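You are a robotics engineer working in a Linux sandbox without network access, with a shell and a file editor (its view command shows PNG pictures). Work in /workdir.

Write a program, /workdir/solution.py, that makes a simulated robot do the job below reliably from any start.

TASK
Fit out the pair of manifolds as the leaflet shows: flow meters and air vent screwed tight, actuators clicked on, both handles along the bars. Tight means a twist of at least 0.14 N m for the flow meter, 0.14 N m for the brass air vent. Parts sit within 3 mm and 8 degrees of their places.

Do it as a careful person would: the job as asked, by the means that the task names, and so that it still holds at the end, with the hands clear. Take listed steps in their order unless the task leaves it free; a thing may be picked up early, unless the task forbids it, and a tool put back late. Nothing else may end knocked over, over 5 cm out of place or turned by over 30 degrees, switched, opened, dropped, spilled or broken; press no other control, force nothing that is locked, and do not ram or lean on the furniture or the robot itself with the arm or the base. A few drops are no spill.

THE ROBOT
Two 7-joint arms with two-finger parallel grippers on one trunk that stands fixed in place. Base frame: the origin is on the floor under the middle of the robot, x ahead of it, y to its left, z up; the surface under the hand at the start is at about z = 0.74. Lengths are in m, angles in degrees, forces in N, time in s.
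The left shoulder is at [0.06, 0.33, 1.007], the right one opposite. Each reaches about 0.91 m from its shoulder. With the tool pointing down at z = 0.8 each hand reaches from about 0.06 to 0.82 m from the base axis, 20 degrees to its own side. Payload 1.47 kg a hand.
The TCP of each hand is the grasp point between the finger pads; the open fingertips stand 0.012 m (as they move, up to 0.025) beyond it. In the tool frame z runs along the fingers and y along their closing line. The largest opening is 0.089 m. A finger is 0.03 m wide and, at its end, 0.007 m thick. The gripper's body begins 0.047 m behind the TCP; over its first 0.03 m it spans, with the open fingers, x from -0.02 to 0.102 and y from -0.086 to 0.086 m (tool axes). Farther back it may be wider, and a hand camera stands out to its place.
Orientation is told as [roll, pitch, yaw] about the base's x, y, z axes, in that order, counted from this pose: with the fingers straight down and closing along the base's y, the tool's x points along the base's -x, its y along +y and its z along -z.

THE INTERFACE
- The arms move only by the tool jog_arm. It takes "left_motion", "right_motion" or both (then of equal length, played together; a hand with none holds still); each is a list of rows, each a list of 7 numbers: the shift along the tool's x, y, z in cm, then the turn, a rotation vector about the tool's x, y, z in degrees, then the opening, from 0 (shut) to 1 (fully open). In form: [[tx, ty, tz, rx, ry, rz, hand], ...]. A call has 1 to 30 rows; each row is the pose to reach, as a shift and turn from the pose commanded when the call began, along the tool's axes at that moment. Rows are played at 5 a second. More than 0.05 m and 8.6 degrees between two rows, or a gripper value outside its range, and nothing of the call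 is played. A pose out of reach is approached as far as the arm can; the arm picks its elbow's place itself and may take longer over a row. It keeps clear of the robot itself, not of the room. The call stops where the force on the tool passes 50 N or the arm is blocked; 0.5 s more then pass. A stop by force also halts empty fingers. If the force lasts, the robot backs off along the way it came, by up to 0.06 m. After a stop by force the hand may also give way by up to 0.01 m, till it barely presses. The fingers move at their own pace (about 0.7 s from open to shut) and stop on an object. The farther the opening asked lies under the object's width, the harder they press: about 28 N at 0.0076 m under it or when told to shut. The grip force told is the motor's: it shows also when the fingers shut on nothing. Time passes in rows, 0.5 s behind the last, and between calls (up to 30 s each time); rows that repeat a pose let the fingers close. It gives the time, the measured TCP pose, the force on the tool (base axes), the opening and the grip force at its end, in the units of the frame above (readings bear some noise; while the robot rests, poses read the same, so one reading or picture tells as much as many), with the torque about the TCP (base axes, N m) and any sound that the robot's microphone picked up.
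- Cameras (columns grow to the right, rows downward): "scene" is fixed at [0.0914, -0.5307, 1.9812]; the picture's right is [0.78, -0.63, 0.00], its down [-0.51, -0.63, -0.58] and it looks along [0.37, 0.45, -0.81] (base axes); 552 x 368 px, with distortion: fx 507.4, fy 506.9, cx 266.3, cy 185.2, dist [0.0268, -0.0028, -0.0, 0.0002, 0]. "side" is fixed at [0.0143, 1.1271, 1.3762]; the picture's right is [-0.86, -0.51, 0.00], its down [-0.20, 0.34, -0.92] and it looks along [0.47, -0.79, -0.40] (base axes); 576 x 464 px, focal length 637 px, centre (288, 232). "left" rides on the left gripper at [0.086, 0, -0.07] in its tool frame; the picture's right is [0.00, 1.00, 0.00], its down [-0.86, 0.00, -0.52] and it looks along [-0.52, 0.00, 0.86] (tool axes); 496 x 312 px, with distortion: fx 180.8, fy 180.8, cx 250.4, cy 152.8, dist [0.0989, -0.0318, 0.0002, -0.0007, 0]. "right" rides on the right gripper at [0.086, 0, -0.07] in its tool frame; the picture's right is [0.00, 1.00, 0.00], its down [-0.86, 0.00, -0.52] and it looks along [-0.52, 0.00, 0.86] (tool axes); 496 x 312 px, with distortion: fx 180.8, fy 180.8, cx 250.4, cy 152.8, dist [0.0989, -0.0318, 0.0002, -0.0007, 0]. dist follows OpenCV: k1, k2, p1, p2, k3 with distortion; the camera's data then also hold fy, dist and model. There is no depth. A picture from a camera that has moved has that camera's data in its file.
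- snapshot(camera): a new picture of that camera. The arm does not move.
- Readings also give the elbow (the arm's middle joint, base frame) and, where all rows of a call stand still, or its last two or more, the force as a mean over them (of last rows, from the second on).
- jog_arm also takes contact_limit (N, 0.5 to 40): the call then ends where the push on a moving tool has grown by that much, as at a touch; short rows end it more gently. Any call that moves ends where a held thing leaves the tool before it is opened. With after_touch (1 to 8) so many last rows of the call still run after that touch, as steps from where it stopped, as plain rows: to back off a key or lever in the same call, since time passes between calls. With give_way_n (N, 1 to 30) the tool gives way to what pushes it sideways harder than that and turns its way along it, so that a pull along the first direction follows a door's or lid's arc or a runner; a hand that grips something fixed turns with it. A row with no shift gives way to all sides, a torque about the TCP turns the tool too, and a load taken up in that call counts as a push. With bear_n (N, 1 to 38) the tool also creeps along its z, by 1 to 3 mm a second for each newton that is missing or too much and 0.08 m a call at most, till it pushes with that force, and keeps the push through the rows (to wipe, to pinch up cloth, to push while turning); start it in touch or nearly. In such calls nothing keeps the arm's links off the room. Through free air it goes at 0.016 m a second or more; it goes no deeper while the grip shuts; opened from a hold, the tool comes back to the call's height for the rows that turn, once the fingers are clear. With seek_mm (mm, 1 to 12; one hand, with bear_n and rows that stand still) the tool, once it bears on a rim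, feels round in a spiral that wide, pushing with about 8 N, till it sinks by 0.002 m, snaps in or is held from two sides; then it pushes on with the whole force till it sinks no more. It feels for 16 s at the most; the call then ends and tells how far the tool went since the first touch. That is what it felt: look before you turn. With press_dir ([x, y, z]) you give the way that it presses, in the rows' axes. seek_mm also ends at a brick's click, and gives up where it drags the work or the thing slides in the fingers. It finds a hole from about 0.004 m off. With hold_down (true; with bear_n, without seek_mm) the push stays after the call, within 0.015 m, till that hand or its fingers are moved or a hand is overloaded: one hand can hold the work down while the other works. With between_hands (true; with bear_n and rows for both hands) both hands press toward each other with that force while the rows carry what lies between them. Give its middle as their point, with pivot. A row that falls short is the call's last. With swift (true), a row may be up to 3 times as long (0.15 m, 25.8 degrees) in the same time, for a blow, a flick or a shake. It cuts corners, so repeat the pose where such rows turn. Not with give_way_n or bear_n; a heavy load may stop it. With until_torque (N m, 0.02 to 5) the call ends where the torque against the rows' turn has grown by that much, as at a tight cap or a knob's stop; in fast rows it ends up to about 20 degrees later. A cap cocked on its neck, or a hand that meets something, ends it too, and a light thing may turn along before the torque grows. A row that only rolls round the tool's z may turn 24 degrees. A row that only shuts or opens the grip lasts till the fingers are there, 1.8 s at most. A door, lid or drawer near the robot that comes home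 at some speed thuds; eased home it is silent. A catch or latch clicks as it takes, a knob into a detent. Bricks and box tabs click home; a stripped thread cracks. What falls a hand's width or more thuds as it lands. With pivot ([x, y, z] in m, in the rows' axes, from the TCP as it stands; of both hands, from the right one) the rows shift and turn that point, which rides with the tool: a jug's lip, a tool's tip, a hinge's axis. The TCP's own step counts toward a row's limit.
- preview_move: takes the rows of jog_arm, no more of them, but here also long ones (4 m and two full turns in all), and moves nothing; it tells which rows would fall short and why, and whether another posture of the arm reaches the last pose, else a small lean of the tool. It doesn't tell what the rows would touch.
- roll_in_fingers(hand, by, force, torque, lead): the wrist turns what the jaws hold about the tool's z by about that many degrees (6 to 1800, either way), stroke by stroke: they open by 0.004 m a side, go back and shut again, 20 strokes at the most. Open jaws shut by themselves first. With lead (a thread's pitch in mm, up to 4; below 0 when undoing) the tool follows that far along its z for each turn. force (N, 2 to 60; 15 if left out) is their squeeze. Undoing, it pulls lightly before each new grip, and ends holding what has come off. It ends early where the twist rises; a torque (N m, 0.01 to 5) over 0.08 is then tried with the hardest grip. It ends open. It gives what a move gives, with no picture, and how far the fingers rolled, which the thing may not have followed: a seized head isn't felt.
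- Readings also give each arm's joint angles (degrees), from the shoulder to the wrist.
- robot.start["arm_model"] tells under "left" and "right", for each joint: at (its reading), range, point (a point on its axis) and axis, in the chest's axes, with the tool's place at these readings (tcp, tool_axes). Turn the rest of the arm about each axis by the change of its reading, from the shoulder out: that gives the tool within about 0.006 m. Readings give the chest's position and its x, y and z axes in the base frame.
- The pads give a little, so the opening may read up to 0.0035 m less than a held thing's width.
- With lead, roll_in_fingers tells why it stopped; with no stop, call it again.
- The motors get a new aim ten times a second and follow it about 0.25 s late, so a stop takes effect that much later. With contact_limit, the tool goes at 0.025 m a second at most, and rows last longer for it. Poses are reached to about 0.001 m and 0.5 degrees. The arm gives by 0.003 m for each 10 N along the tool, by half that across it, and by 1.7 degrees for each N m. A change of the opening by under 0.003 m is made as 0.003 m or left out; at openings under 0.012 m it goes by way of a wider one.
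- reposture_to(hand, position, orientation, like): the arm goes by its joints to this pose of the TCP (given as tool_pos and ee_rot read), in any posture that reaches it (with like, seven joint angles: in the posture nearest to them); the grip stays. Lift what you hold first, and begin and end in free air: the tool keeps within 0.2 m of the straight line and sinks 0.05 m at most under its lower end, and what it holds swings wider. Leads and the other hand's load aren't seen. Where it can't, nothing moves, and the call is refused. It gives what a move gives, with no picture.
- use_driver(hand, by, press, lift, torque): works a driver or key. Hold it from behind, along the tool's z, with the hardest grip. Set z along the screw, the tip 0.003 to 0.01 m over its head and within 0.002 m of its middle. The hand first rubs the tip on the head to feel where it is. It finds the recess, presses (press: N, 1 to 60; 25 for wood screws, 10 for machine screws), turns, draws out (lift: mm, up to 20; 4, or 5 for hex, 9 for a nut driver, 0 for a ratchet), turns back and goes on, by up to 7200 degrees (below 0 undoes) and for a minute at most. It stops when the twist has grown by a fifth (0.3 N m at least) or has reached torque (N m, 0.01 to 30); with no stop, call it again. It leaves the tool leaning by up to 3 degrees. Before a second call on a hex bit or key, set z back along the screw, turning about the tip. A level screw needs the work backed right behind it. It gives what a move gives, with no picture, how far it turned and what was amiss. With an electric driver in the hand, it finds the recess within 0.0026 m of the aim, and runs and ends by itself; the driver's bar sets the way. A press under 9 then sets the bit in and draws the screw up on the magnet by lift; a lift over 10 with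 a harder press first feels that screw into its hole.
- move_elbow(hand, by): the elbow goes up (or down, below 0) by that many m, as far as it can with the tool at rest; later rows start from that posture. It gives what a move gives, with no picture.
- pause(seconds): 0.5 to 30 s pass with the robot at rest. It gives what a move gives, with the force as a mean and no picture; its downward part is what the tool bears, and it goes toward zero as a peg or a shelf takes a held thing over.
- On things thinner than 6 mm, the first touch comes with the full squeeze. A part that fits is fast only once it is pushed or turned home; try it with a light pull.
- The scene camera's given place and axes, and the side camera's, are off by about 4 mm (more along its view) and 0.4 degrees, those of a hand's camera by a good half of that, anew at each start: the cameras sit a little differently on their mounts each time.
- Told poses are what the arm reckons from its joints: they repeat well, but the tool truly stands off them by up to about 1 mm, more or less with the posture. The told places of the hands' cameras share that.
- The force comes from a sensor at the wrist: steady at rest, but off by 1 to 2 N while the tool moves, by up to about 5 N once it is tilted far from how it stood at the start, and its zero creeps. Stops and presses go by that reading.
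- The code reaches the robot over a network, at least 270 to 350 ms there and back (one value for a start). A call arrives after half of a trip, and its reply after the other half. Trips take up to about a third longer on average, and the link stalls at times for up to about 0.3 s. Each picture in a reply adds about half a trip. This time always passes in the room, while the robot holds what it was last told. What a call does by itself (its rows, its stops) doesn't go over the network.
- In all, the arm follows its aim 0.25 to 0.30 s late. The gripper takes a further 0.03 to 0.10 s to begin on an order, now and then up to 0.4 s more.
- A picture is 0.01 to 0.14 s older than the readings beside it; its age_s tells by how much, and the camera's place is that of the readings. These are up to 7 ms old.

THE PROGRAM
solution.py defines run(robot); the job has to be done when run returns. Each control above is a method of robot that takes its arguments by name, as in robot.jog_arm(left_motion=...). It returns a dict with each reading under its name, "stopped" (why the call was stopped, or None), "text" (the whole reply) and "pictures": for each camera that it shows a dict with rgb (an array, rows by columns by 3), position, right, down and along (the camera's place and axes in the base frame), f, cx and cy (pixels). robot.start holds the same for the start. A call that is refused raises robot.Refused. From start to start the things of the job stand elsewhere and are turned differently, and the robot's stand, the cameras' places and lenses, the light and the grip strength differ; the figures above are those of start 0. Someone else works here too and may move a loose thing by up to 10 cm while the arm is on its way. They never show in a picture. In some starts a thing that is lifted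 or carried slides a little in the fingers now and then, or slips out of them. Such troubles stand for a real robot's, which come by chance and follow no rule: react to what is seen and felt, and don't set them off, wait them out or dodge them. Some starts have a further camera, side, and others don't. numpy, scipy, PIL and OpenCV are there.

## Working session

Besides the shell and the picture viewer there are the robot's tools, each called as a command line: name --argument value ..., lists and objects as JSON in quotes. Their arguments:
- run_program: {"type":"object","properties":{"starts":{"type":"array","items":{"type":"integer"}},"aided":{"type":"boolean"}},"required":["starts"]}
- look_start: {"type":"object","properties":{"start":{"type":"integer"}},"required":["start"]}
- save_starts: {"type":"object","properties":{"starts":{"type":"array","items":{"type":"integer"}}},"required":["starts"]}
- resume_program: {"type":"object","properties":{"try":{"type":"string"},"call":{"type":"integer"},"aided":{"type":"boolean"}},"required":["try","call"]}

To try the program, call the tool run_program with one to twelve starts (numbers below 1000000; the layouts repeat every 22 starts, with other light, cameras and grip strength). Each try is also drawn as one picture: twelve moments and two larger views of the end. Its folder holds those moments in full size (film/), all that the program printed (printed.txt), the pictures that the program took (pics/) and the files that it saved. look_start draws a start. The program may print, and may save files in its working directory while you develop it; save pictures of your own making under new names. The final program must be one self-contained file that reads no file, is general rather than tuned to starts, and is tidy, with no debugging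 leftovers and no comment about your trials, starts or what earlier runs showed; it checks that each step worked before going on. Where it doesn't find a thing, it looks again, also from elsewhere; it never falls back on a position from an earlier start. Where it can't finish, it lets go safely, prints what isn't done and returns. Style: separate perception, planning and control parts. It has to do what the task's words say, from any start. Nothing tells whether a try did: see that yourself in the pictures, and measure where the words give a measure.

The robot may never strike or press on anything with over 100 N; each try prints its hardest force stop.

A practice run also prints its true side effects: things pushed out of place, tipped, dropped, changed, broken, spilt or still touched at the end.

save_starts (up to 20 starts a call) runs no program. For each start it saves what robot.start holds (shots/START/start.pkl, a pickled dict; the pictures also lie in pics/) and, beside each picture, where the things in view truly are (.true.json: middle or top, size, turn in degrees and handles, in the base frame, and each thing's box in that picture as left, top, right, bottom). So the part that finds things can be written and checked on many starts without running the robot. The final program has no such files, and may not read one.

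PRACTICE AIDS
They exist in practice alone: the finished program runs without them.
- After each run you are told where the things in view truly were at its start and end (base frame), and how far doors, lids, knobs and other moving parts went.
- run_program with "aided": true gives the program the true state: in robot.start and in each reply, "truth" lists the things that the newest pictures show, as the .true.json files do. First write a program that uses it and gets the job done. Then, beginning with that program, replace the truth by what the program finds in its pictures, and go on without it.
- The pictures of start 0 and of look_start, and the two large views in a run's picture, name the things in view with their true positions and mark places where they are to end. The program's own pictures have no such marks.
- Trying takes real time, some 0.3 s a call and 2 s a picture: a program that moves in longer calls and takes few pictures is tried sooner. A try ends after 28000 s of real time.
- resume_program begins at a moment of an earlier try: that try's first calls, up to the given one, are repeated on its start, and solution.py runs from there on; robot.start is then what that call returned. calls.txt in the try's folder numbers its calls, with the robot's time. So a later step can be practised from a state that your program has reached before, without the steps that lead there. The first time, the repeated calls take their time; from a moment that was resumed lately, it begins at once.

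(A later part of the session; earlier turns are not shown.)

```bash
cd /workdir; cat dev/src/45_plan.py
```

```text
PLAY = 9 * MM
TIGHT, ROOMY, TRAVEL_GAP, FOREARM_GAP = 2 * MM, 10 * MM, 15 * MM, 10 * MM
OVER_PARTS = TABLE_Z + 0.09
HOVER, BERTH_HEIGHT = 25 * MM, 0.09
LOW_WRIST, STEEP = 25, 42
TURN_STEP, FINE_STEP = 15, 5
FIRST_TURN = 45
AWKWARD = 7.0
BERTHS = np.array(list(product(np.arange(0.46, 0.67, 0.05), np.arange(-0.53, 0.58, 0.055), [TABLE_Z])))


class Mishap(Exception):
    """A step cannot be done, or did not go as planned."""


class Impasse(Mishap):
    """A mishap that trying again is unlikely to cure."""


@dataclass(frozen=True)
class Grip:
    """A way to take a resting part, in its ground frame.

    The jaws shut to width over spot, which is as low as the pads may begin.
    spin and lean are the tool's heading and lean, shift is how far ahead of
    spot the pads stand and rise how far above it they begin. doubt is the cost
    of not knowing how the part will turn as the jaws shut.
    """
    width: float
    spot: tuple
    spin: float
    lean: float
    shift: float
    rise: float
    doubt: float = 0.0

    @cached_property
    def tool(self):
        """The tool's pose in the ground frame."""
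        axes, lean, way = attitude(self.spin, self.lean), np.radians(abs(self.lean)), np.copysign(1, self.lean)
        inset = (np.interp(abs(self.lean), (0, 25), (15.5, 8)) * np.cos(lean) - 7 * np.sin(lean)) * MM
        corner = self.spot + turn("z", self.spin) @ [self.shift - way * inset, 0, self.rise]
        return Pose(corner - axes @ [-way * 15.5 * MM, 0, tip_reach(min(self.width, 42 * MM))], axes)

    @property
    def cost(self):
        lean = abs(self.lean) / 20 + max(0, self.lean - STEEP) / 10 + (self.lean < 0) / 2
        return lean + (self.rise + abs(self.shift)) / (8 * MM) + self.doubt


def stances(step, backward, depth):
    """The leans, shifts and rises with which the pads meet a band of some depth."""
    leans = [*product(range(0, 66, min(step, 10))[1:], [0]), *product(backward, (0, 4 * MM, 8 * MM))]
    rises = [rise for rise in np.array([2.5, 7, 13, 20]) * MM if rise < max(depth - 7 * MM, 3 * MM)]
    return [(*lean, rise) for lean, rise in product(leans, rises)]


@lru_cache(maxsize=None)
def grips(rest, step=TURN_STEP):
    """The grips that take a part in a rest squarely, with headings so many degrees apart."""
    kind, width, (low, high), backward = rest.kind, rest.kind.width, rest.kind.band, (-10, -7.5, -5, -2.5, 0)
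    if rest.tilt:
        high = rest.pose.apply(UP * kind.hold)[2]
        width, low, backward = kind.span or width, max(0.0, high - 14 * MM), (-25, -20, -10, 0)
    return [Grip(width, (0, 0, low), spin, *stance)
            for stance in stances(step, backward, high - low) for spin in range(0, 360, step if rest.round else 180)]


def rough_grips(part):
    """Grips from all sides, which pinch a part where it is widest, however it lies."""
    points, found = part.ground.local(part.pose.apply(part.kind.points)), []
    for spin in range(0, 360, TURN_STEP):
        turned = points @ turn("z", spin)
        least, most = turned.min(0), turned.max(0)
        contacts = [turned[np.abs(turned[:, 1] - limit[1]) < 1.5 * MM] for limit in (least, most)]
        start, end = np.max([side.min(0) for side in contacts], 0), np.min([side.max(0) for side in contacts], 0)
        width, low = most[1] - least[1], max(least[2], end[2] - 20 * MM, most[2] - 55 * MM)
        spot = tuple(turn("z", spin) @ [(start[0] + end[0]) / 2, (least[1] + most[1]) / 2, low])
        doubt = 1 + width / (30 * MM) + 6 * max(0.0, start[0] - end[0]) / width
        found += [Grip(width, spot, spin, *stance, doubt) for stance in stances(TURN_STEP, (-10, 0), end[2] - low)]
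    return found


@dataclass(frozen=True)
class Fetch:
    """Which hand takes which part and how, and for what slot; for none if it is only to be put down elsewhere.

    The last back metres of the hand's way run along the fingers.
    """
    hand: str
    part: Part
    grip: Grip
    back: float
    slot: Slot

    @property
    def tool(self):
        return self.part.ground @ self.grip.tool

    @property
    def opening(self):
        return self.grip.width + PLAY

    def load(self, tool):
        """The part as the jaws hold it once they have shut at a pose, squared it and brought it to their middle."""
        held = tool.inverse() @ self.part.pose
        middle = (tool.inverse() @ self.part.ground).apply(self.grip.spot + UP * 10 * MM)
        if self.grip.doubt:
            square = np.zeros(3)
        elif self.part.kind.span:
            across = held.axes[:, 0 if self.part.rest.tilt else 1]
            square = np.cross(across, [0, np.sign(across[1]), 0])
        else:
            square = np.cross(held.axes[:, 2], [0, -held.axes[1, 2], 0])
        held = held.spun(turn_about(np.degrees(square)), middle).moved([0, -middle[1], 0])
        return Load(self.part.kind, held, self.grip.width)

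    def way(self):
        """The tool's poses from the grip to where the fingertips are over all loose parts."""
        drawn = self.tool.moved(-self.back * self.tool.axes[:, 2])
        lowest = drawn.apply(hand_cloud(self.grip.width))[:, 2].min()
        level = max(OVER_PARTS, self.part.body.corners()[:, 2].max() + 15 * MM) + 3 * MM
        return [self.tool, *[drawn] * bool(self.back), drawn.raised(level - lowest)]


@dataclass(frozen=True)
class Load:
    """A part between the jaws, with its pose in the tool frame and the pose at which the camera shows it."""
    kind: Kind
    pose: Pose
    width: float
    shown: Pose = None

    def moved(self, shift):
        return replace(self, pose=self.pose.moved(shift), shown=self.shown.moved(shift))

    @cached_property
    def points(self):
        return self.pose.apply(self.kind.points)

    def key(self):
        """What tells this hold from others."""
        return tuple(np.r_[self.pose.at * 10, self.pose.axes[:, 2], self.pose.axes[:, 0] * bool(self.kind.period)].round(2))

    def landings(self):
        """For each lean, the cost of how the part comes to rest if it is put down so, and the tool's pose over the spot."""
        for lean in range(-25, 71, 5):
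            tool = Pose(np.zeros(3), attitude(0, lean))
            foot, tips = ((points @ tool.axes[2]).min() for points in (self.points, hand_cloud(self.width)))
            tilt, height = (tool @ self.pose).tilt, -min(foot, tips - 2 * MM)
            rest = self.kind.settles(tilt)
            yield rest / 5 + (abs(lean) + 2 * abs(tilt - rest)) / 20 + (foot + height) / (4 * MM), tool.raised(height)


def cheapest(options, *costs):
    """The option with the least sum of the costs, and that sum. Later costs are reckoned only where they matter."""
    best, least = None, np.inf
    for total, option in sorted(((costs[0](option), option) for option in options), key=lambda pair: pair[0]):
        for cost in costs[1:]:
            if total < least:
                total += cost(option)
        if total < least:
            best, least = option, total
    return best, least


def along(way):
    """Poses close together on a way that only shifts the tool."""
    for start, end in zip(way, way[1:]):
        for shift in np.linspace(0, end.at - start.at, 2 + int(np.linalg.norm(end.at - start.at) / (14 * MM))):
            yield start.moved(shift)


def crowding(room, opening, way):
    """A cost that grows as a hand passes closer to things on a way; infinite if too close."""
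    gap = ROOMY
    for tool in along(way):
        gap = min(gap, room.clearance(hand_cloud(opening), tool))
        if gap < TIGHT:
            return np.inf
    return 5 * ((ROOMY - gap) / (ROOMY - TIGHT)) ** 2


def snagging(room, load, way):
    """Infinite if a load would run into something on its way out of where it rests, and nil if not."""
    gaps = [room.clearance(load.points, tool, 0.0) for tool in along(way)]
    return np.inf if min(gaps) < min(gaps[0], 0) - 1.5 * MM else 0.0


def forearm_gap(reach, room, joints):
    return room.clearance(FOREARM_CLOUD, reach.forearm(joints), TABLE_Z + FOREARM_GAP)


def cramping(reach, room, way):
    """A cost that grows as the forearm comes closer to things on a way down, and as the wrist comes near flipping."""
    if slant(way[0]) < LOW_WRIST and reach.stretch(way[0]) < 0.62:
        return 0.0
    over = reach.postures(reach.home_joints, reach.within(way[-1].raised(0.06)), way[-1])
    down = reach.postures(over[-1], *way[-2::-1])
    gap = min(forearm_gap(reach, room, joints) for joints in down)
    if gap < FOREARM_GAP or not all(map(reach.sound, over + down)):
        return np.inf
    return 2 * ramp(gap, Room.FAR, FOREARM_GAP) + max(ramp(joints[5], 30, 0) * (joints[4] / 35) ** 2 for joints in down)


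class Planner:
    """Chooses hands, grips and ways that the arms can reach and that keep clear of the scene.

    tried are the tool poses of the grips that have been tried for the slot in hand.
    """

    def __init__(self, scene, reaches):
        self.scene, self.reaches, self.tried = scene, reaches, []
        self.fixed = Room(scene.furniture()[:2])

    def room(self, *without):
        return Room(self.scene.bodies(*without)[2:], self.fixed)

    def column(self, hand, room, opening, tool, height):
        """The cost of bringing a hand straight down to a pose from a height above it."""
        way, reach = [tool, tool.raised(height)], self.reaches[hand]
        return cheapest([way], lambda _: max(map(reach.strain, way)), partial(crowding, room, opening),
                        partial(cramping, reach, room))[1]

    def seating(self, hand, load, slot, room):
        """The best turn of a held part in its slot, and its cost."""
        rest, lean = (self.scene.manifold @ slot.place).raised(slot.rest), load.pose.inverse().tilt

        @lru_cache(maxsize=None)
        def cost(angle):
            tool = rest @ Pose.upright(0, 0, 0, angle) @ load.pose.inverse()
            return self.column(hand, room, load.width + PLAY, tool, slot.top - slot.rest + HOVER)

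        first_turn = range(0, FIRST_TURN + 1, TURN_STEP) if slot.fastening == "thread" else (0,)
        period = int(load.kind.period) or TURN_STEP
        return cheapest(range(0, 360, period if load.kind.span else TURN_STEP) if lean > 104 else [],
                        lambda angle: (180 - lean) / 20 + AWKWARD * bool(angle % period),
                        lambda angle: max(cost((angle - back) % 360) for back in first_turn))

    def berths(self, reach, room):
        """The free spots of the table that suit an arm best, each with a cost."""
        rings, found = [circle(radius * MM, 15 * MM, 15 * MM) for radius in (20, 45, 80, 120, 160)], []
        for spot in BERTHS[BERTHS[:, 1] * reach.side > -0.1]:
            taken = [room.clearance(ring, Pose(spot)) < 20 * MM for ring in rings]
            tried = sum(np.linalg.norm((tool.at - spot)[:2]) < 50 * MM for tool in self.tried)
            if not any(taken[:2]):
                found.append((sum(taken) + tried + 8 * np.linalg.norm((spot - reach.shoulder)[:2] - [0.54, 0]), spot))
        return sorted(found, key=lambda berth: berth[0])[:12]

    def berthing(self, hand, load, room):
        """The tool's pose at which to put a held part down on a free spot, and its cost.

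        The part should stand there, or else lie across the arm's direction.
        """
        reach, options = self.reaches[hand], []
        berths = self.berths(reach, room)
        for (cost, tool), aside in product(load.landings(), range(-90, 91, 30)):
            cost += abs(aside) / 90 + 3 * (Pose.upright(0, 0, 0, aside) @ tool @ load.pose).axes[0, 2] ** 2
            options += [(cost + more - berths[0][0], Pose.upright(*spot, reach.azimuth(spot) + aside) @ tool)
                        for more, spot in berths]
        best, cost = cheapest(options, lambda option: option[0],
                              lambda option: self.column(hand, room, load.width + PLAY, option[1], BERTH_HEIGHT))
        return best and best[1], cost

    def choices(self, part, slot, step):
        """The ways to take a part. Rough grips will do only if it is to be put down again."""
        ways = (grips(part.rest, step) if part.settled else []) + ([] if slot else rough_grips(part))
        backs = (0, 45 * MM) if part.ground.at[2] < TABLE_Z + 2 * MM else (0,)
        return [Fetch(hand, part, grip, back, slot) for hand, reach in self.reaches.items()
                if np.linalg.norm(part.pose.at - reach.shoulder) < 0.95
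                for grip, back in product(ways, backs) if grip.lean > 0 or not back]

    def best_fetch(self, parts, slot, ignored=()):
        """The best way to take one of some parts, to go straight into a slot or else to be put down."""
        rooms, known = lru_cache(maxsize=None)(lambda part: self.room(part, *ignored)), {}

        def delivery(fetch):
            load = fetch.load(fetch.tool)
            key = (fetch.hand, *load.key())
            if key not in known and slot:
                known[key] = self.seating(fetch.hand, load, slot, rooms(slot.base and slot.base.part))[1]
            elif key not in known:
                known[key] = min(cost for cost, _ in load.landings())
            return known[key]

        def berth(fetch):
            return 0.0 if slot else self.berthing(fetch.hand, fetch.load(fetch.tool), rooms(None))[1] - delivery(fetch)

        for step in (TURN_STEP, FINE_STEP):
            best, cost = cheapest(
                [fetch for part in parts for fetch in self.choices(part, slot, step)],
                lambda f: f.grip.cost + bool(f.back) / 2 + (f.part.pose.at[1] * self.reaches[f.hand].side < -0.1),
                lambda f: self.reaches[f.hand].strain(f.tool),
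                lambda f: 2.0 * sum(f.tool.near(tool, 10 * MM, 18) for tool in self.tried),
                lambda f: np.inf if rooms(f.part).clearance(hand_cloud(f.opening), f.tool) < TIGHT else 0.0,
                delivery,
                lambda f: self.reaches[f.hand].strain(f.way()[-1]) / 10,
                lambda f: crowding(rooms(f.part), f.opening, f.way()),
                lambda f: snagging(rooms(f.part), f.load(f.tool), f.way()),
                lambda f: cramping(self.reaches[f.hand], rooms(f.part), f.way()),
                berth)
            if cost < AWKWARD or (best and not slot):
                break
        return best

    def fetch(self, slot, parts):
        """What to take next for a slot: one of some parts, or else a loose part that is in their way, or None."""
        for goal in (slot, None):
            if fetch := self.best_fetch(parts, goal):
                return fetch
        for goal in (slot, None):
            if fetch := self.best_fetch(parts, goal, self.scene.loose):
                others = [part for part in self.scene.loose if part is not fetch.part]
                if clearing := self.best_fetch([part for part in others if self.blocks(Room([part.body]), fetch)], None):
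                    return clearing
        return None

    def blocks(self, room, fetch):
        way = fetch.way()
        return np.isinf(crowding(room, fetch.opening, way) + cramping(self.reaches[fetch.hand], room, way))

    def stance(self, slot, busy):
        """The hand, the tool's pose and the clockwise sweep with which to screw a part in."""
        room, rest = self.room(slot.part), (self.scene.manifold @ slot.place).raised(slot.rest)

        @lru_cache(maxsize=None)
        def cost(hand, grip):
            return self.column(hand, room, slot.kind.width + PLAY, rest @ grip.tool, 0.06)

        def sweep_cost(option):
            hand, grip, sweep = option
            return max(cost(hand, replace(grip, spin=(grip.spin - back) % 360)) for back in range(0, sweep + 1, TURN_STEP))

        options = product(self.reaches, grips(slot.kind.rests[0]), (45, 60, 75, 90, 105))
        best, _ = cheapest(options, lambda o: (o[0] != busy) + o[1].cost + 400 / o[2], sweep_cost)
        if best is None:
            raise Mishap(f"there is no room to turn the {slot.name}")
        return best[0], rest @ best[1].tool, best[2]

    def pressing(self, part, busy):
        """The hand and the tool's pose with which the shut fingertips rest on a part's top."""
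        room = self.room(part)
        top = np.array([*part.pose.at[:2], part.body.corners()[:, 2].max()])

        def tool(heading, lean):
            axes = attitude(heading, lean)
            return Pose(top - axes @ [-15.5 * MM * (lean > 0), 0, tip_reach(0)], axes)

        best, _ = cheapest(product(self.reaches, range(0, 360, TURN_STEP), (0, 10, 20, 30)),
                           lambda o: (o[0] != busy) + o[2] / 8,
                           lambda o: self.column(o[0], room, 0.0, tool(*o[1:]), HOVER))
        if best is None:
            raise Mishap(f"there is no room to press on the {part.kind.name}")
        return best[0], tool(*best[1:])

    def viewpoint(self, hand, target, aside, lean, distance):
        """A free pose from which a hand's camera sees a target, with its heading turned aside from the arm's."""
        reach, room = self.reaches[hand], self.room()
        axes = attitude(reach.azimuth(target) + aside, lean)
        tool = reach.within(Pose(target - axes @ CAMERA.apply([0, 0, distance]), axes))
        for back in np.arange(0, 0.3, 0.02):
            pose = reach.inward(tool, back).raised(back / 3)
            if reach.strain(pose) < np.inf and room.clearance(hand_cloud(OPEN), pose, OVER_PARTS) > TRAVEL_GAP + 4 * MM:
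                return pose
        raise Mishap("there is no room to look from")

    def route(self, hand, joints, start, goal, cloud):
        """Corners of a free way between two poses: straight up, across and straight down.

        A way that keeps the posture sound goes before one that does not.
        """
        reach, room, unsound = self.reaches[hand], self.room(), []

        def free(a, b, gap, floor):
            return all(reach.strain(pose, 4 * MM) < np.inf and room.clearance(cloud, pose, floor) > gap
                       for pose in reach.glide(a, b, 15 * MM))

        for level, detour in product(np.arange(0.85, 1.12, 0.03), (0.0, 0.08, 0.16)):
            out, over = (reach.within(end.raised(level - end.at[2])) if end.at[2] < level - MM else end
                         for end in (start, goal))
            middle = reach.glide(out, over, 5 * MM)
            across = [out, *[reach.within(reach.inward(middle[len(middle) // 2], detour))] * bool(detour), over]
            if not (all(free(a, b, TRAVEL_GAP, OVER_PARTS) for a, b in zip([out, *across], across))
                    and all(free(end, above, 0.5 * MM, TABLE_Z) for end, above in ((start, out), (goal, over)))):
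                continue
            corners = [corner for corner in across if corner is not start and corner is not goal] + [goal]
            postures = reach.postures(joints, *corners)
            if min(forearm_gap(reach, room, posture) for posture in postures) > FOREARM_GAP / 2:
                if all(map(reach.sound, postures)):
                    return corners
                unsound.append(corners)
        if not unsound:
            raise Mishap("there is no free way")
        return unsound[0]
```

```bash
cd /workdir; cat dev/src/50_arm.py
```

```text
# ======================================================================
# Control
# ======================================================================

TOUCH, BUMP, HARDEST_PULL, HARDEST_PUSH = 3.0, 7.0, 15.0, 45.0
PUSH_GIVE, SIDE_GIVE = 0.55 * MM, 0.25 * MM
HEADROOM = 10 * MM
RUN_DOWN, SNUG = 0.13, 0.21
MOST_TURN = 2200


class Lost(Mishap):
    """A part has gone astray at a place."""

    def __init__(self, kind, place, how):
        super().__init__(f"the {kind.name} {how}")
        self.kind, self.place = kind, place


class Link:
    """The robot's controls, its newest readings and whether it has heard something snap."""

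    def __init__(self, robot):
        self.robot, self.readings, self.snapped = robot, dict(robot.start), False

    def call(self, control, **arguments):
        try:
            reply = getattr(self.robot, control)(**arguments)
        except self.robot.Refused as refusal:
            raise Mishap(f"{control} was refused: {refusal}") from refusal
        self.readings.update(reply)
        self.snapped |= any(line.startswith("heard") and "snap" in line for line in reply["text"].splitlines())
        return reply


class Arm:
    """One arm with its gripper and its camera.

    aim and width are the pose and the opening last asked of it, and load is what it holds.
    """

    def __init__(self, link, hand):
        self.link, self.hand = link, hand
        chest = Pose(np.array(link.readings["chest position"]), squared(link.readings["chest axes"]))
        self.reach = Reach(link.readings["arm_model"][hand], chest)
        self.calibration = Calibration()
        self.aim, self.width, self.load = self.tool, OPEN, None

    def reading(self, name):
        return np.array(self.link.readings[f"{self.hand}_{name}"], float)

    @property
    def tool(self):
        axes = Rotation.from_euler("xyz", self.reading("ee_rot"), degrees=True).as_matrix() @ TOOL_DOWN
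        return Pose(self.reading("tool_pos"), axes)

    @property
    def joints(self):
        return self.reading("joint angles")

    @property
    def opening(self):
        return float(self.reading("opening"))

    @property
    def force(self):
        return self.reading("ft_force")

    def twist(self, axis):
        """The torque against a clockwise turn about the vertical through a point."""
        return (self.reading("wrist_torque") + np.cross(self.tool.at - axis, self.force))[2]

    def holds(self, width):
        return -3 * MM < self.opening - width < 4.5 * MM

    def look(self):
        picture = self.link.call("snapshot", camera=self.hand)["pictures"][self.hand]
        return View(picture, self.opening, self.calibration)

    def go_home(self):
        self.link.call("reposture_to", hand=self.hand, position=self.reach.home.at.tolist(), orientation=[0, 0, 180],
                       like=HOME_JOINTS)
        self.aim = self.tool

    def play(self, poses, widths=None, **options):
        """Go through poses and openings in one call. Returns why it stopped early, if it did."""
        widths = widths or [self.width] * len(poses)
        start, steps = self.aim, [self.aim.inverse() @ pose for pose in poses]
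        rows = [np.r_[step.at * 100, turn_vector(step.axes), min(width / OPEN, 1)].tolist()
                for step, width in zip(steps, widths)]
        stopped = self.link.call("jog_arm", **{f"{self.hand}_motion": rows}, **options)["stopped"]
        self.aim, self.width = self.tool if stopped else poses[-1], widths[-1]
        if stopped and "row's line" in stopped:
            line = poses[-1].at - start.at
            self.aim = Pose(start.at + line * ((self.tool.at - start.at) @ line) / (line @ line + 1e-12), poses[-1].axes)
        if self.load and (abs(self.opening - self.load.width) > 5 * MM or "left the tool" in (stopped or "")):
            self.check_load()
        return stopped

    def check_load(self):
        """Let the fingers settle on what is left of a hold that has changed, and report it."""
        load, self.load = self.load, None
        self.play([self.aim] * 4)
        if self.opening < 3 * MM:
            raise Lost(load.kind, self.tool.apply(load.pose.at), "slipped out of the fingers")
        self.load = replace(load, width=self.opening)
        raise Mishap(f"the {load.kind.name} has shifted in the fingers")

    def glide(self, goal, step, **options):
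        """Go straight to a pose. Returns why it stopped early, if it did."""
        poses = self.reach.glide(self.aim, goal, step)
        for first in range(0, len(poses), 25):
            if stopped := self.play(poses[first:first + 25], **options):
                return stopped
        return None

    def arrived(self):
        """Whether the tool is at its aim. The aim is drawn toward the tool, all the way if it is far off."""
        shift, rotation = self.tool.at - self.aim.at, turn_vector(self.tool.axes @ self.aim.axes.T)
        near = np.linalg.norm(shift) < 2.2 * MM and np.linalg.norm(rotation) < 1.5
        share = 0.25 if near else 1.0
        self.aim = Pose(self.aim.at + share * shift, turn_about(share * rotation) @ self.aim.axes)
        return near

    def move(self, goal, step=ROW_SHIFT):
        """Go to a pose through free air; if that fails, go back."""
        start, idle = self.aim, np.linalg.norm(self.force)
        for _ in range(3):
            stopped = self.glide(goal, step)
            if not stopped and self.arrived():
                return
            if stopped or np.linalg.norm(self.force) > idle + BUMP:
                break
        self.glide(start, step / 2)
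        self.arrived()
        raise Mishap(f"the {self.hand} arm {stopped or 'does not reach its goal'}")

    def rise_to(self, pose):
        """Go straight up to the height of a pose."""
        if pose.at[2] > self.aim.at[2]:
            self.move(self.aim.raised(pose.at[2] - self.aim.at[2]), 12 * MM)

    def feel(self, goal, limit=TOUCH, step=1.25 * MM):
        """Go slowly toward a pose. True if a touch ended the move."""
        if np.linalg.norm(turn_vector(goal.axes @ self.aim.axes.T)) > 0.5:
            self.play([Pose(self.aim.at, goal.axes)])
        return bool(self.glide(goal, step, contact_limit=limit))

    def approach(self, goal):
        """Go slowly to a pose among things, none of which may be in the way."""
        if self.feel(goal, BUMP, 6 * MM):
            raise Mishap(f"the {self.hand} hand met something on its way")
        if not self.arrived():
            self.move(goal)

    def set_fingers(self, width):
        if self.play([self.aim], [width]):
            self.play([self.aim], [width])

    def release(self):
        self.load = None
        self.set_fingers(self.opening + PLAY)

    def excess(self, rest):
        """How far the load is above a pose."""
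        return self.tool.apply(self.load.pose.at)[2] - rest.at[2]

    def lower(self, rest, slot):
        """Let the load down toward its rest in a slot until it touches. False if it meets nothing there."""
        seated = rest @ self.load.pose.inverse()
        self.move(seated.raised(slot.top - slot.rest + HEADROOM))
        return self.feel(seated.raised(-5 * MM))

    def work_in(self, rest, slot):
        """Push a load that has caught on a rim toward its rest, and feel round for the way if it stays up."""
        self.feel(self.aim.raised(-self.excess(rest) - 5 * MM), slot.push)
        if self.excess(rest) > slot.leeway:
            self.play([self.aim] * 2, bear_n=slot.push, seek_mm=3.5, press_dir=(self.aim.axes.T @ -UP).tolist())
            self.aim = self.tool

    def lift_off(self):
        """Lift the load gently. False if it holds fast."""
        return not self.feel(self.aim.raised(15 * MM), HARDEST_PULL, 2.5 * MM)

    def press(self):
        """Push down ever harder, giving way to the sides, until something snaps; then come back."""
        start, idle = self.aim, self.force
        for _ in range(20):
            margin = HARDEST_PUSH - np.linalg.norm(self.force)
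            shift = [*(self.force - idle)[:2] * SIDE_GIVE, -min(4 * MM, margin * PUSH_GIVE)]
            if self.link.snapped or margin < 1 or self.play([self.aim.moved(shift)]):
                break
        self.play(self.reach.glide(self.aim, start, 8 * MM))

    def regrip(self, start, axis, width):
        """Let go, swing back about the vertical through a point to a pose, and take hold. Returns the idle twist."""
        back = [self.aim, *arc(start, axis, -turn_vector(self.aim.axes @ start.axes.T)[2], 0), start]
        if self.play(back, [width + PLAY] * len(back)):
            raise Mishap(f"the {self.hand} hand met something as it swung back")
        idle = self.twist(axis)
        self.set_fingers(0)
        if not self.holds(width):
            raise Mishap("the part is not between the fingers")
        return idle

    def snug(self, start, axis, sweep, idle):
        """Turn by small steps. True once the twist shows that the thread is tight."""
        angle, twists = 0, [0.0]
        while angle < sweep:
            step = min(3 if twists[-1] > SNUG / 3 else 7, sweep - angle)
            self.play(arc(start, axis, angle, angle + step))
            angle += step
            twists.append(self.twist(axis) - idle)
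            if min(twists[-2:]) > SNUG or twists[-1] > SNUG + 0.1:
                return True
        return min(twists[-8:]) > SNUG - 0.04

    def screw(self, start, axis, sweep, kind):
        """Turn a part clockwise, stroke by stroke, until it is tight."""
        for _ in range(MOST_TURN // sweep):
            self.regrip(start, axis, kind.width)
            if self.play(arc(start, axis, 0, sweep), until_torque=RUN_DOWN):
                if self.snug(start, axis, sweep, self.regrip(start, axis, kind.width)):
                    return
        raise Mishap(f"the {kind.name} does not come tight")
```

```bash
cd /workdir; cat dev/src/60_job.py
```

```text
# ======================================================================
# The job
# ======================================================================

ATTEMPTS = 12
WOUND = 70
CLOSE = 0.22
SLIDES = np.arange(5, -36, -2.5)
FIRST_LOOKS = ((0.56, 0.10, 15), (0.52, -0.05, 30), (0.52, 0.22, 0))
CLOSE_LOOKS = ((-65, 0), (0, 28), (65, 0))
TABLE_SPOTS = ((0.72, -0.32), (0.55, -0.30), (0.75, 0.30), (0.76, 0.50), (0.55, 0.50), (0.52, 0.25))
MORE_SPOTS = ((0.45, 0.10), (0.42, 0.62), (0.70, 0.65), (0.85, 0.40), (0.66, 0.10),
              (0.42, -0.45), (0.68, -0.48), (0.85, -0.38), (0.45, -0.12), (0.66, -0.10))


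class Job:
    """Works through the leaflet's steps, with one arm at a time."""

    def __init__(self, robot):
        self.link = Link(robot)
        self.arms = {hand: Arm(self.link, hand) for hand in ("right", "left")}
        self.slots = leaflet()
        self.scene = self.planner = self.busy = None

    # Getting about

    def use(self, hand, afresh=False):
        """An empty arm in a plain posture, with the other one out of its way."""
        arm = self.arms[hand]
        if afresh or self.busy != hand or slant(arm.aim) > STEEP or np.abs(arm.joints[[2, 4]]).max() > WOUND:
            self.park()
        self.busy = hand
        return arm

    def park(self):
        """Bring the busy arm home; straight up and then by its joints if it cannot glide there."""
        if self.busy:
            arm = self.arms[self.busy]
            if self.attempt(self.travel, arm, arm.reach.home):
                arm.move(arm.reach.within(arm.aim.raised(arm.reach.home.at[2] - arm.aim.at[2])))
            arm.go_home()
            self.busy = None

    def travel(self, arm, goal, width=None):
        """Bring a hand over everything to a pose. The fingers narrow before the way and widen after it."""
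        width = arm.width if width is None else width
        arm.width = min(arm.width, width)
        cloud = np.vstack([hand_cloud(arm.load.width), arm.load.points]) if arm.load else hand_cloud(arm.width)
        for corner in self.planner.route(arm.hand, arm.joints, arm.aim, goal, cloud):
            arm.move(corner)
        if width > arm.width:
            arm.set_fingers(width)

    # Looking

    def find_manifold(self):
        """Find the manifold, and learn from it how each camera sits on its hand."""
        for arm in self.arms.values():
            arm.go_home()
        arm = self.use("right")
        for x, y, heading in FIRST_LOOKS:
            arm.move(Pose(np.array([x, -y, 1.04]), attitude(heading, 25)))
            views = [arm.look()]
            arm.calibration.table = table_colour(views)
            pose, score = spot_manifold(views[0])
            if score > 0.3:
                break
        else:
            raise Mishap("the manifold is not to be seen")
        self.scene = Scene(pose)
        self.planner = Planner(self.scene, {hand: arm.reach for hand, arm in self.arms.items()})
        for hand, arm in self.arms.items():
            side = arm.reach.side
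            for aside, lean, distance in ((0, 25, 0.30), (-70, 0, 0.22), (0, 15, 0.21), (90, 0, 0.22))[hand == "right":]:
                target = self.scene.manifold.apply([0, side * 0.05, 0.09])
                self.travel(self.use(hand), self.planner.viewpoint(hand, target, side * aside, lean, distance))
                views.append(arm.look())
                if arm.calibration.table is None:
                    arm.calibration.table = table_colour(views[-1:])
            self.scene.manifold, share = calibrate(views, self.scene.manifold)
            if share < 0.3:
                raise Mishap("the manifold's outlines do not fit")
            self.planner = Planner(self.scene, self.planner.reaches)
            self.survey(spot for spot in TABLE_SPOTS if spot[1] * side > 0)
        self.survey(MORE_SPOTS, enough=lambda: not self.scene.lacking())

    def look_at(self, target, aside, lean, distance):
        """A view of a point from the hand on its side; from where that hand is if it cannot get there."""
        arm = self.use("left" if target[1] > 0 else "right")
        try:
            self.travel(arm, self.planner.viewpoint(arm.hand, target, aside, lean, distance), OPEN)
        except Mishap as mishap:
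            print(f"A look is left out: {mishap}")
        return arm.look()

    def review(self, view, aside=0):
        """Take in a view, and look from three sides at whatever in it may be a part that has gone astray."""
        scene = self.scene
        scene.update(view)
        for place in scene.leads(view) if scene.upset else ():
            if scene.lacking() and all(np.linalg.norm(place - other) > 25 * MM for other in scene.checked):
                scene.locate([self.look_at(place, aside + more, lean, 0.19) for more, lean in CLOSE_LOOKS], place)

    def survey(self, spots, aside=0, enough=lambda: False):
        """Look at spots of the table from above, one after the other, until enough has been found."""
        for x, y in spots:
            if enough():
                return
            away = min(np.linalg.norm(arm.reach.shoulder[:2] - [x, y]) for arm in self.arms.values())
            lean = np.interp(away, (0.3, 0.48, 0.66, 0.85), (0, 28, 28, STEEP - 1))
            self.review(self.look_at(np.array([x, y, TABLE_Z]), aside, lean, 0.31), aside)

    def search(self, kind, place, asides=(0,)):
        """Look for the missing parts of a kind, standing or fallen: at a place, and then farther and farther off."""
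        place = tuple(place[:2])
        spots = sorted(TABLE_SPOTS + MORE_SPOTS,
                       key=lambda spot: (spot[1] * place[1] < 0, np.linalg.norm(np.subtract(spot, place))))
        for aside in asides:
            self.scene.upset, self.scene.checked = True, []
            self.survey([place, *spots], aside, lambda: self.scene.missing(kind) <= 0)

    def find(self, slot):
        """The loose parts that will do for a slot; only the one that is on it, if one is. Look if none is known."""
        def known():
            return [part for part in self.scene.loose if part.kind is slot.kind]

        place = (self.scene.manifold @ slot.place).at
        if not known():
            self.search(slot.kind, place, (0, 40, -40))
        if not known():
            raise Impasse(f"no {slot.kind.name} is to be seen")
        return [part for part in known() if np.linalg.norm(part.pose.at - place) < 30 * MM] or known()

    def watch(self, arm):
        """Look at what an arm holds and allow for how far it has slid. Returns the view."""
        view, load = arm.look(), arm.load
        before = view.tool @ load.shown
        now = sight_height(view, Body(load.kind.solids, before), SLIDES, self.scene.bodies())
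        if now is None:
            raise Mishap(f"the {load.kind.name} is not seen where it was held")
        if abs(now.at[2] - before.at[2]) > 1.5 * MM:
            arm.load = load.moved(view.tool.axes.T @ UP * (now.at[2] - before.at[2]))
        return view

    # Taking a part

    def face(self, slot):
        """Bring a hand over what is to be taken next for a slot, once that has been looked at from close by.

        Strays go first, since they get harder to reach as the manifold fills.
        """
        for tries in range(ATTEMPTS):
            parts = self.find(slot)
            fetch = (self.planner.fetch(slot, [part for part in parts if part.stray])
                     or self.planner.fetch(slot, [part for part in parts if not part.stray]))
            if fetch is None:
                self.survey([part.pose.at[:2] for part in parts], (30, -30)[self.scene.looks % 2])
                raise Impasse(f"there is no way to take the {slot.kind.name}")
            arm, above = self.arms[fetch.hand], fetch.way()[-1]
            if tries and self.busy == fetch.hand and abs(arm.width - fetch.opening) < MM and arm.aim.near(above, 12 * MM, 10):
                return arm, fetch
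            self.travel(self.use(fetch.hand, fetch.grip.lean > STEEP), above, fetch.opening)
            if tries and fetch.part.seen == self.scene.looks and fetch.part.range < CLOSE:
                return arm, fetch
            self.review(arm.look())
        raise Impasse(f"the {slot.kind.name} is not where it seems to be")

    def take(self, arm, fetch):
        """Pick up a part from above it."""
        self.planner.tried.append(fetch.tool)
        try:
            load = self.grasp(arm, fetch)
        except Mishap:
            arm.set_fingers(fetch.opening)
            self.withdraw(arm, fetch.way()[1:])
            self.scene.loose.remove(fetch.part)
            self.search(fetch.part.kind, fetch.part.pose.at)
            raise
        self.scene.loose.remove(fetch.part)
        arm.load = load
        try:
            self.withdraw(arm, fetch.way()[1:])
        except Mishap:
            self.withdraw(arm, fetch.way()[1:])
            raise

    def grasp(self, arm, fetch):
        """Go down to a part and shut the fingers on it. Returns it as their load."""
        part, way, others = fetch.part, fetch.way(), self.scene.bodies(fetch.part)
        arm.move(way[-1])
        for pose in way[-2::-1]:
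            arm.approach(pose)
        if fetch.slot is None:
            arm.set_fingers(0)
            if arm.opening < 3 * MM:
                raise Mishap(f"the fingers have missed the {part.kind.name}")
            return replace(fetch.load(arm.tool), width=arm.opening)
        pose = sight_resting(arm.look(), part, others)
        if pose is None:
            raise Mishap(f"the {part.kind.name} is not between the fingers")
        part.pose = pose
        arm.move(fetch.tool)
        arm.set_fingers(0)
        load, view = fetch.load(arm.tool), arm.look()
        shown = sight_height(view, Body(part.kind.solids, arm.tool @ load.pose), (0,), others)
        if shown is None or not arm.holds(load.width):
            raise Mishap(f"the fingers have no proper hold of the {part.kind.name}")
        return replace(load, width=arm.opening, shown=view.tool.inverse() @ shown)

    def withdraw(self, arm, way):
        """Leave a place among things by those poses of a way that lie above the hand."""
        for pose in way:
            if pose.at[2] > arm.aim.at[2] + MM:
                arm.move(pose, 12 * MM)

    def set_down(self, arm):
        """Put what an arm holds on a free spot of the table."""
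        tool, _ = self.planner.berthing(arm.hand, arm.load, self.planner.room())
        if tool is None:
            raise Mishap(f"there is no room to put the {arm.load.kind.name} down")
        self.travel(arm, tool.raised(BERTH_HEIGHT))
        self.let_go(arm)

    def let_go(self, arm):
        """Lower what an arm holds until it touches or the fingers are down, let go of it and see how it comes to rest."""
        above, load = arm.aim, arm.load
        foot, tips = (above.apply(points)[:, 2].min() - TABLE_Z for points in (load.points, hand_cloud(load.width)))
        try:
            if not arm.feel(above.raised(15 * MM - min(foot, tips)), BUMP, 6 * MM):
                arm.feel(above.raised(2 * MM - tips))
        finally:
            arm.release()
            arm.rise_to(above)
        self.search(load.kind, above.at)

    # Putting it in its place

    def seat(self, arm, slot):
        """Put the part that an arm holds into its slot and let go of it. Returns the part as it is then seen."""
        resting = (self.scene.manifold @ slot.place).raised(slot.rest)
        try:
            self.insert(arm, slot)
        except Lost as lost:
            if np.linalg.norm(lost.place[:2] - resting.at[:2]) > 40 * MM:
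                raise
        pose = sight_fitted(arm.look(), Part(slot.kind, resting), self.scene.bodies())
        if pose is None:
            raise Lost(slot.kind, resting.at, "is not seen in its place")
        self.scene.loose.append(Part(slot.kind, pose))
        return self.scene.loose[-1]

    def insert(self, arm, slot):
        angle, _ = self.planner.seating(arm.hand, arm.load, slot, self.planner.room(slot.base and slot.base.part))
        if angle is None:
            raise Mishap(f"there is no room to fit the {slot.name}")
        turned = slot.place @ Pose.upright(0, 0, 0, angle)
        hover = (self.scene.manifold @ turned).raised(slot.top + HOVER) @ arm.load.pose.inverse()
        self.travel(arm, hover)
        try:
            rest = self.sink(arm, slot, turned, hover)
            if slot.fastening == "thread":
                arm.play(arc(arm.aim.raised(-MM), rest.at, 0, FIRST_TURN))
            arm.release()
        finally:
            arm.rise_to(hover)

    def sink(self, arm, slot, turned, hover):
        """Sight a slot and lower the held part until it is in or holds fast. Returns the part's pose there."""
        for _ in range(3):
            arm.move(hover, 12 * MM)
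            view = self.watch(arm)
            manifold = sight_slot(view, self.scene, slot, Body(slot.kind.solids, view.tool @ arm.load.pose))
            rest = (manifold @ turned).raised(slot.rest)
            if arm.lower(rest, slot):
                if arm.excess(rest) > slot.leeway:
                    self.watch(arm)
                if arm.excess(rest) > slot.leeway:
                    arm.work_in(rest, slot)
                if arm.excess(rest) < slot.leeway or self.link.snapped or not arm.lift_off():
                    return rest
        raise Mishap(f"the {slot.name} does not go in")

    def screw(self, slot):
        hand, tool, sweep = self.planner.stance(slot, self.busy)
        arm, width = self.use(hand), slot.kind.width + PLAY
        self.travel(arm, tool.raised(0.045), width)
        axis = (sight_slot(arm.look(), self.scene, slot) @ slot.place).at
        tool = tool.moved(axis - (self.scene.manifold @ slot.place).at)
        arm.move(tool.raised(0.045))
        try:
            arm.approach(tool)
            arm.screw(tool, axis, sweep, slot.kind)
        finally:
            arm.set_fingers(width)
            arm.rise_to(tool.raised(0.06))

    def click(self, slot):
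        hand, tool = self.planner.pressing(slot.part, self.busy)
        arm = self.use(hand)
        self.travel(arm, tool.raised(HOVER), 0.0)
        arm.move(tool.raised(8 * MM))
        if arm.feel(tool.raised(-5 * MM)):
            arm.press()
        arm.rise_to(tool.raised(HOVER))
        if not self.link.snapped:
            raise Mishap(f"the {slot.name} did not click")

    def fill(self, slot):
        """Fetch, seat and fasten one part, going on from where an earlier attempt ended."""
        if slot.part is None:
            part = self.find(slot)[0]
            if not self.scene.sits(part, slot):
                arm, fetch = self.face(slot)
                self.take(arm, fetch)
                if fetch.slot is None:
                    return
                part = self.seat(arm, slot)
            if not self.scene.sits(part, slot):
                raise Mishap(f"the {slot.name} does not sit right")
            slot.part, part.pose = part, (self.scene.manifold @ slot.place).raised(slot.rest)
            self.scene.loose.remove(part)
            self.scene.fitted.append(part)
        if slot.fastening == "thread":
            self.screw(slot)
        if slot.fastening == "click" and not self.link.snapped:
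            self.click(slot)
        slot.part.pose, slot.done = self.scene.manifold @ slot.place, True

    def attempt(self, step, *arguments):
        """Try a step. If it goes wrong, say so, look for what is lost and return the mishap."""
        try:
            step(*arguments)
        except Mishap as mishap:
            print(f"Trouble: {mishap}")
            if isinstance(mishap, Lost):
                self.attempt(self.search, mishap.kind, mishap.place)
            return mishap
        return None

    def empty_hands(self):
        """Put down what a hand still holds: on a free spot if that can be done, or else on what lies under it."""
        for arm, step in product(self.arms.values(), (self.set_down, self.set_down, self.let_go)):
            if arm.load:
                self.attempt(step, arm)

    def work(self):
        self.find_manifold()
        for slot in self.slots:
            patience, self.link.snapped, self.planner.tried = ATTEMPTS, False, []
            while patience > 0 and not slot.done and (slot.base is None or slot.base.done):
                patience -= ATTEMPTS / 2 if isinstance(self.attempt(self.fill, slot), Impasse) else 1
                self.empty_hands()
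        self.park()


def run(robot):
    job = Job(robot)
    job.attempt(job.work)
    undone = [slot.name for slot in job.slots if not slot.done]
    print("Not done: " + ", ".join(undone) if undone else "All parts are fitted.")
```

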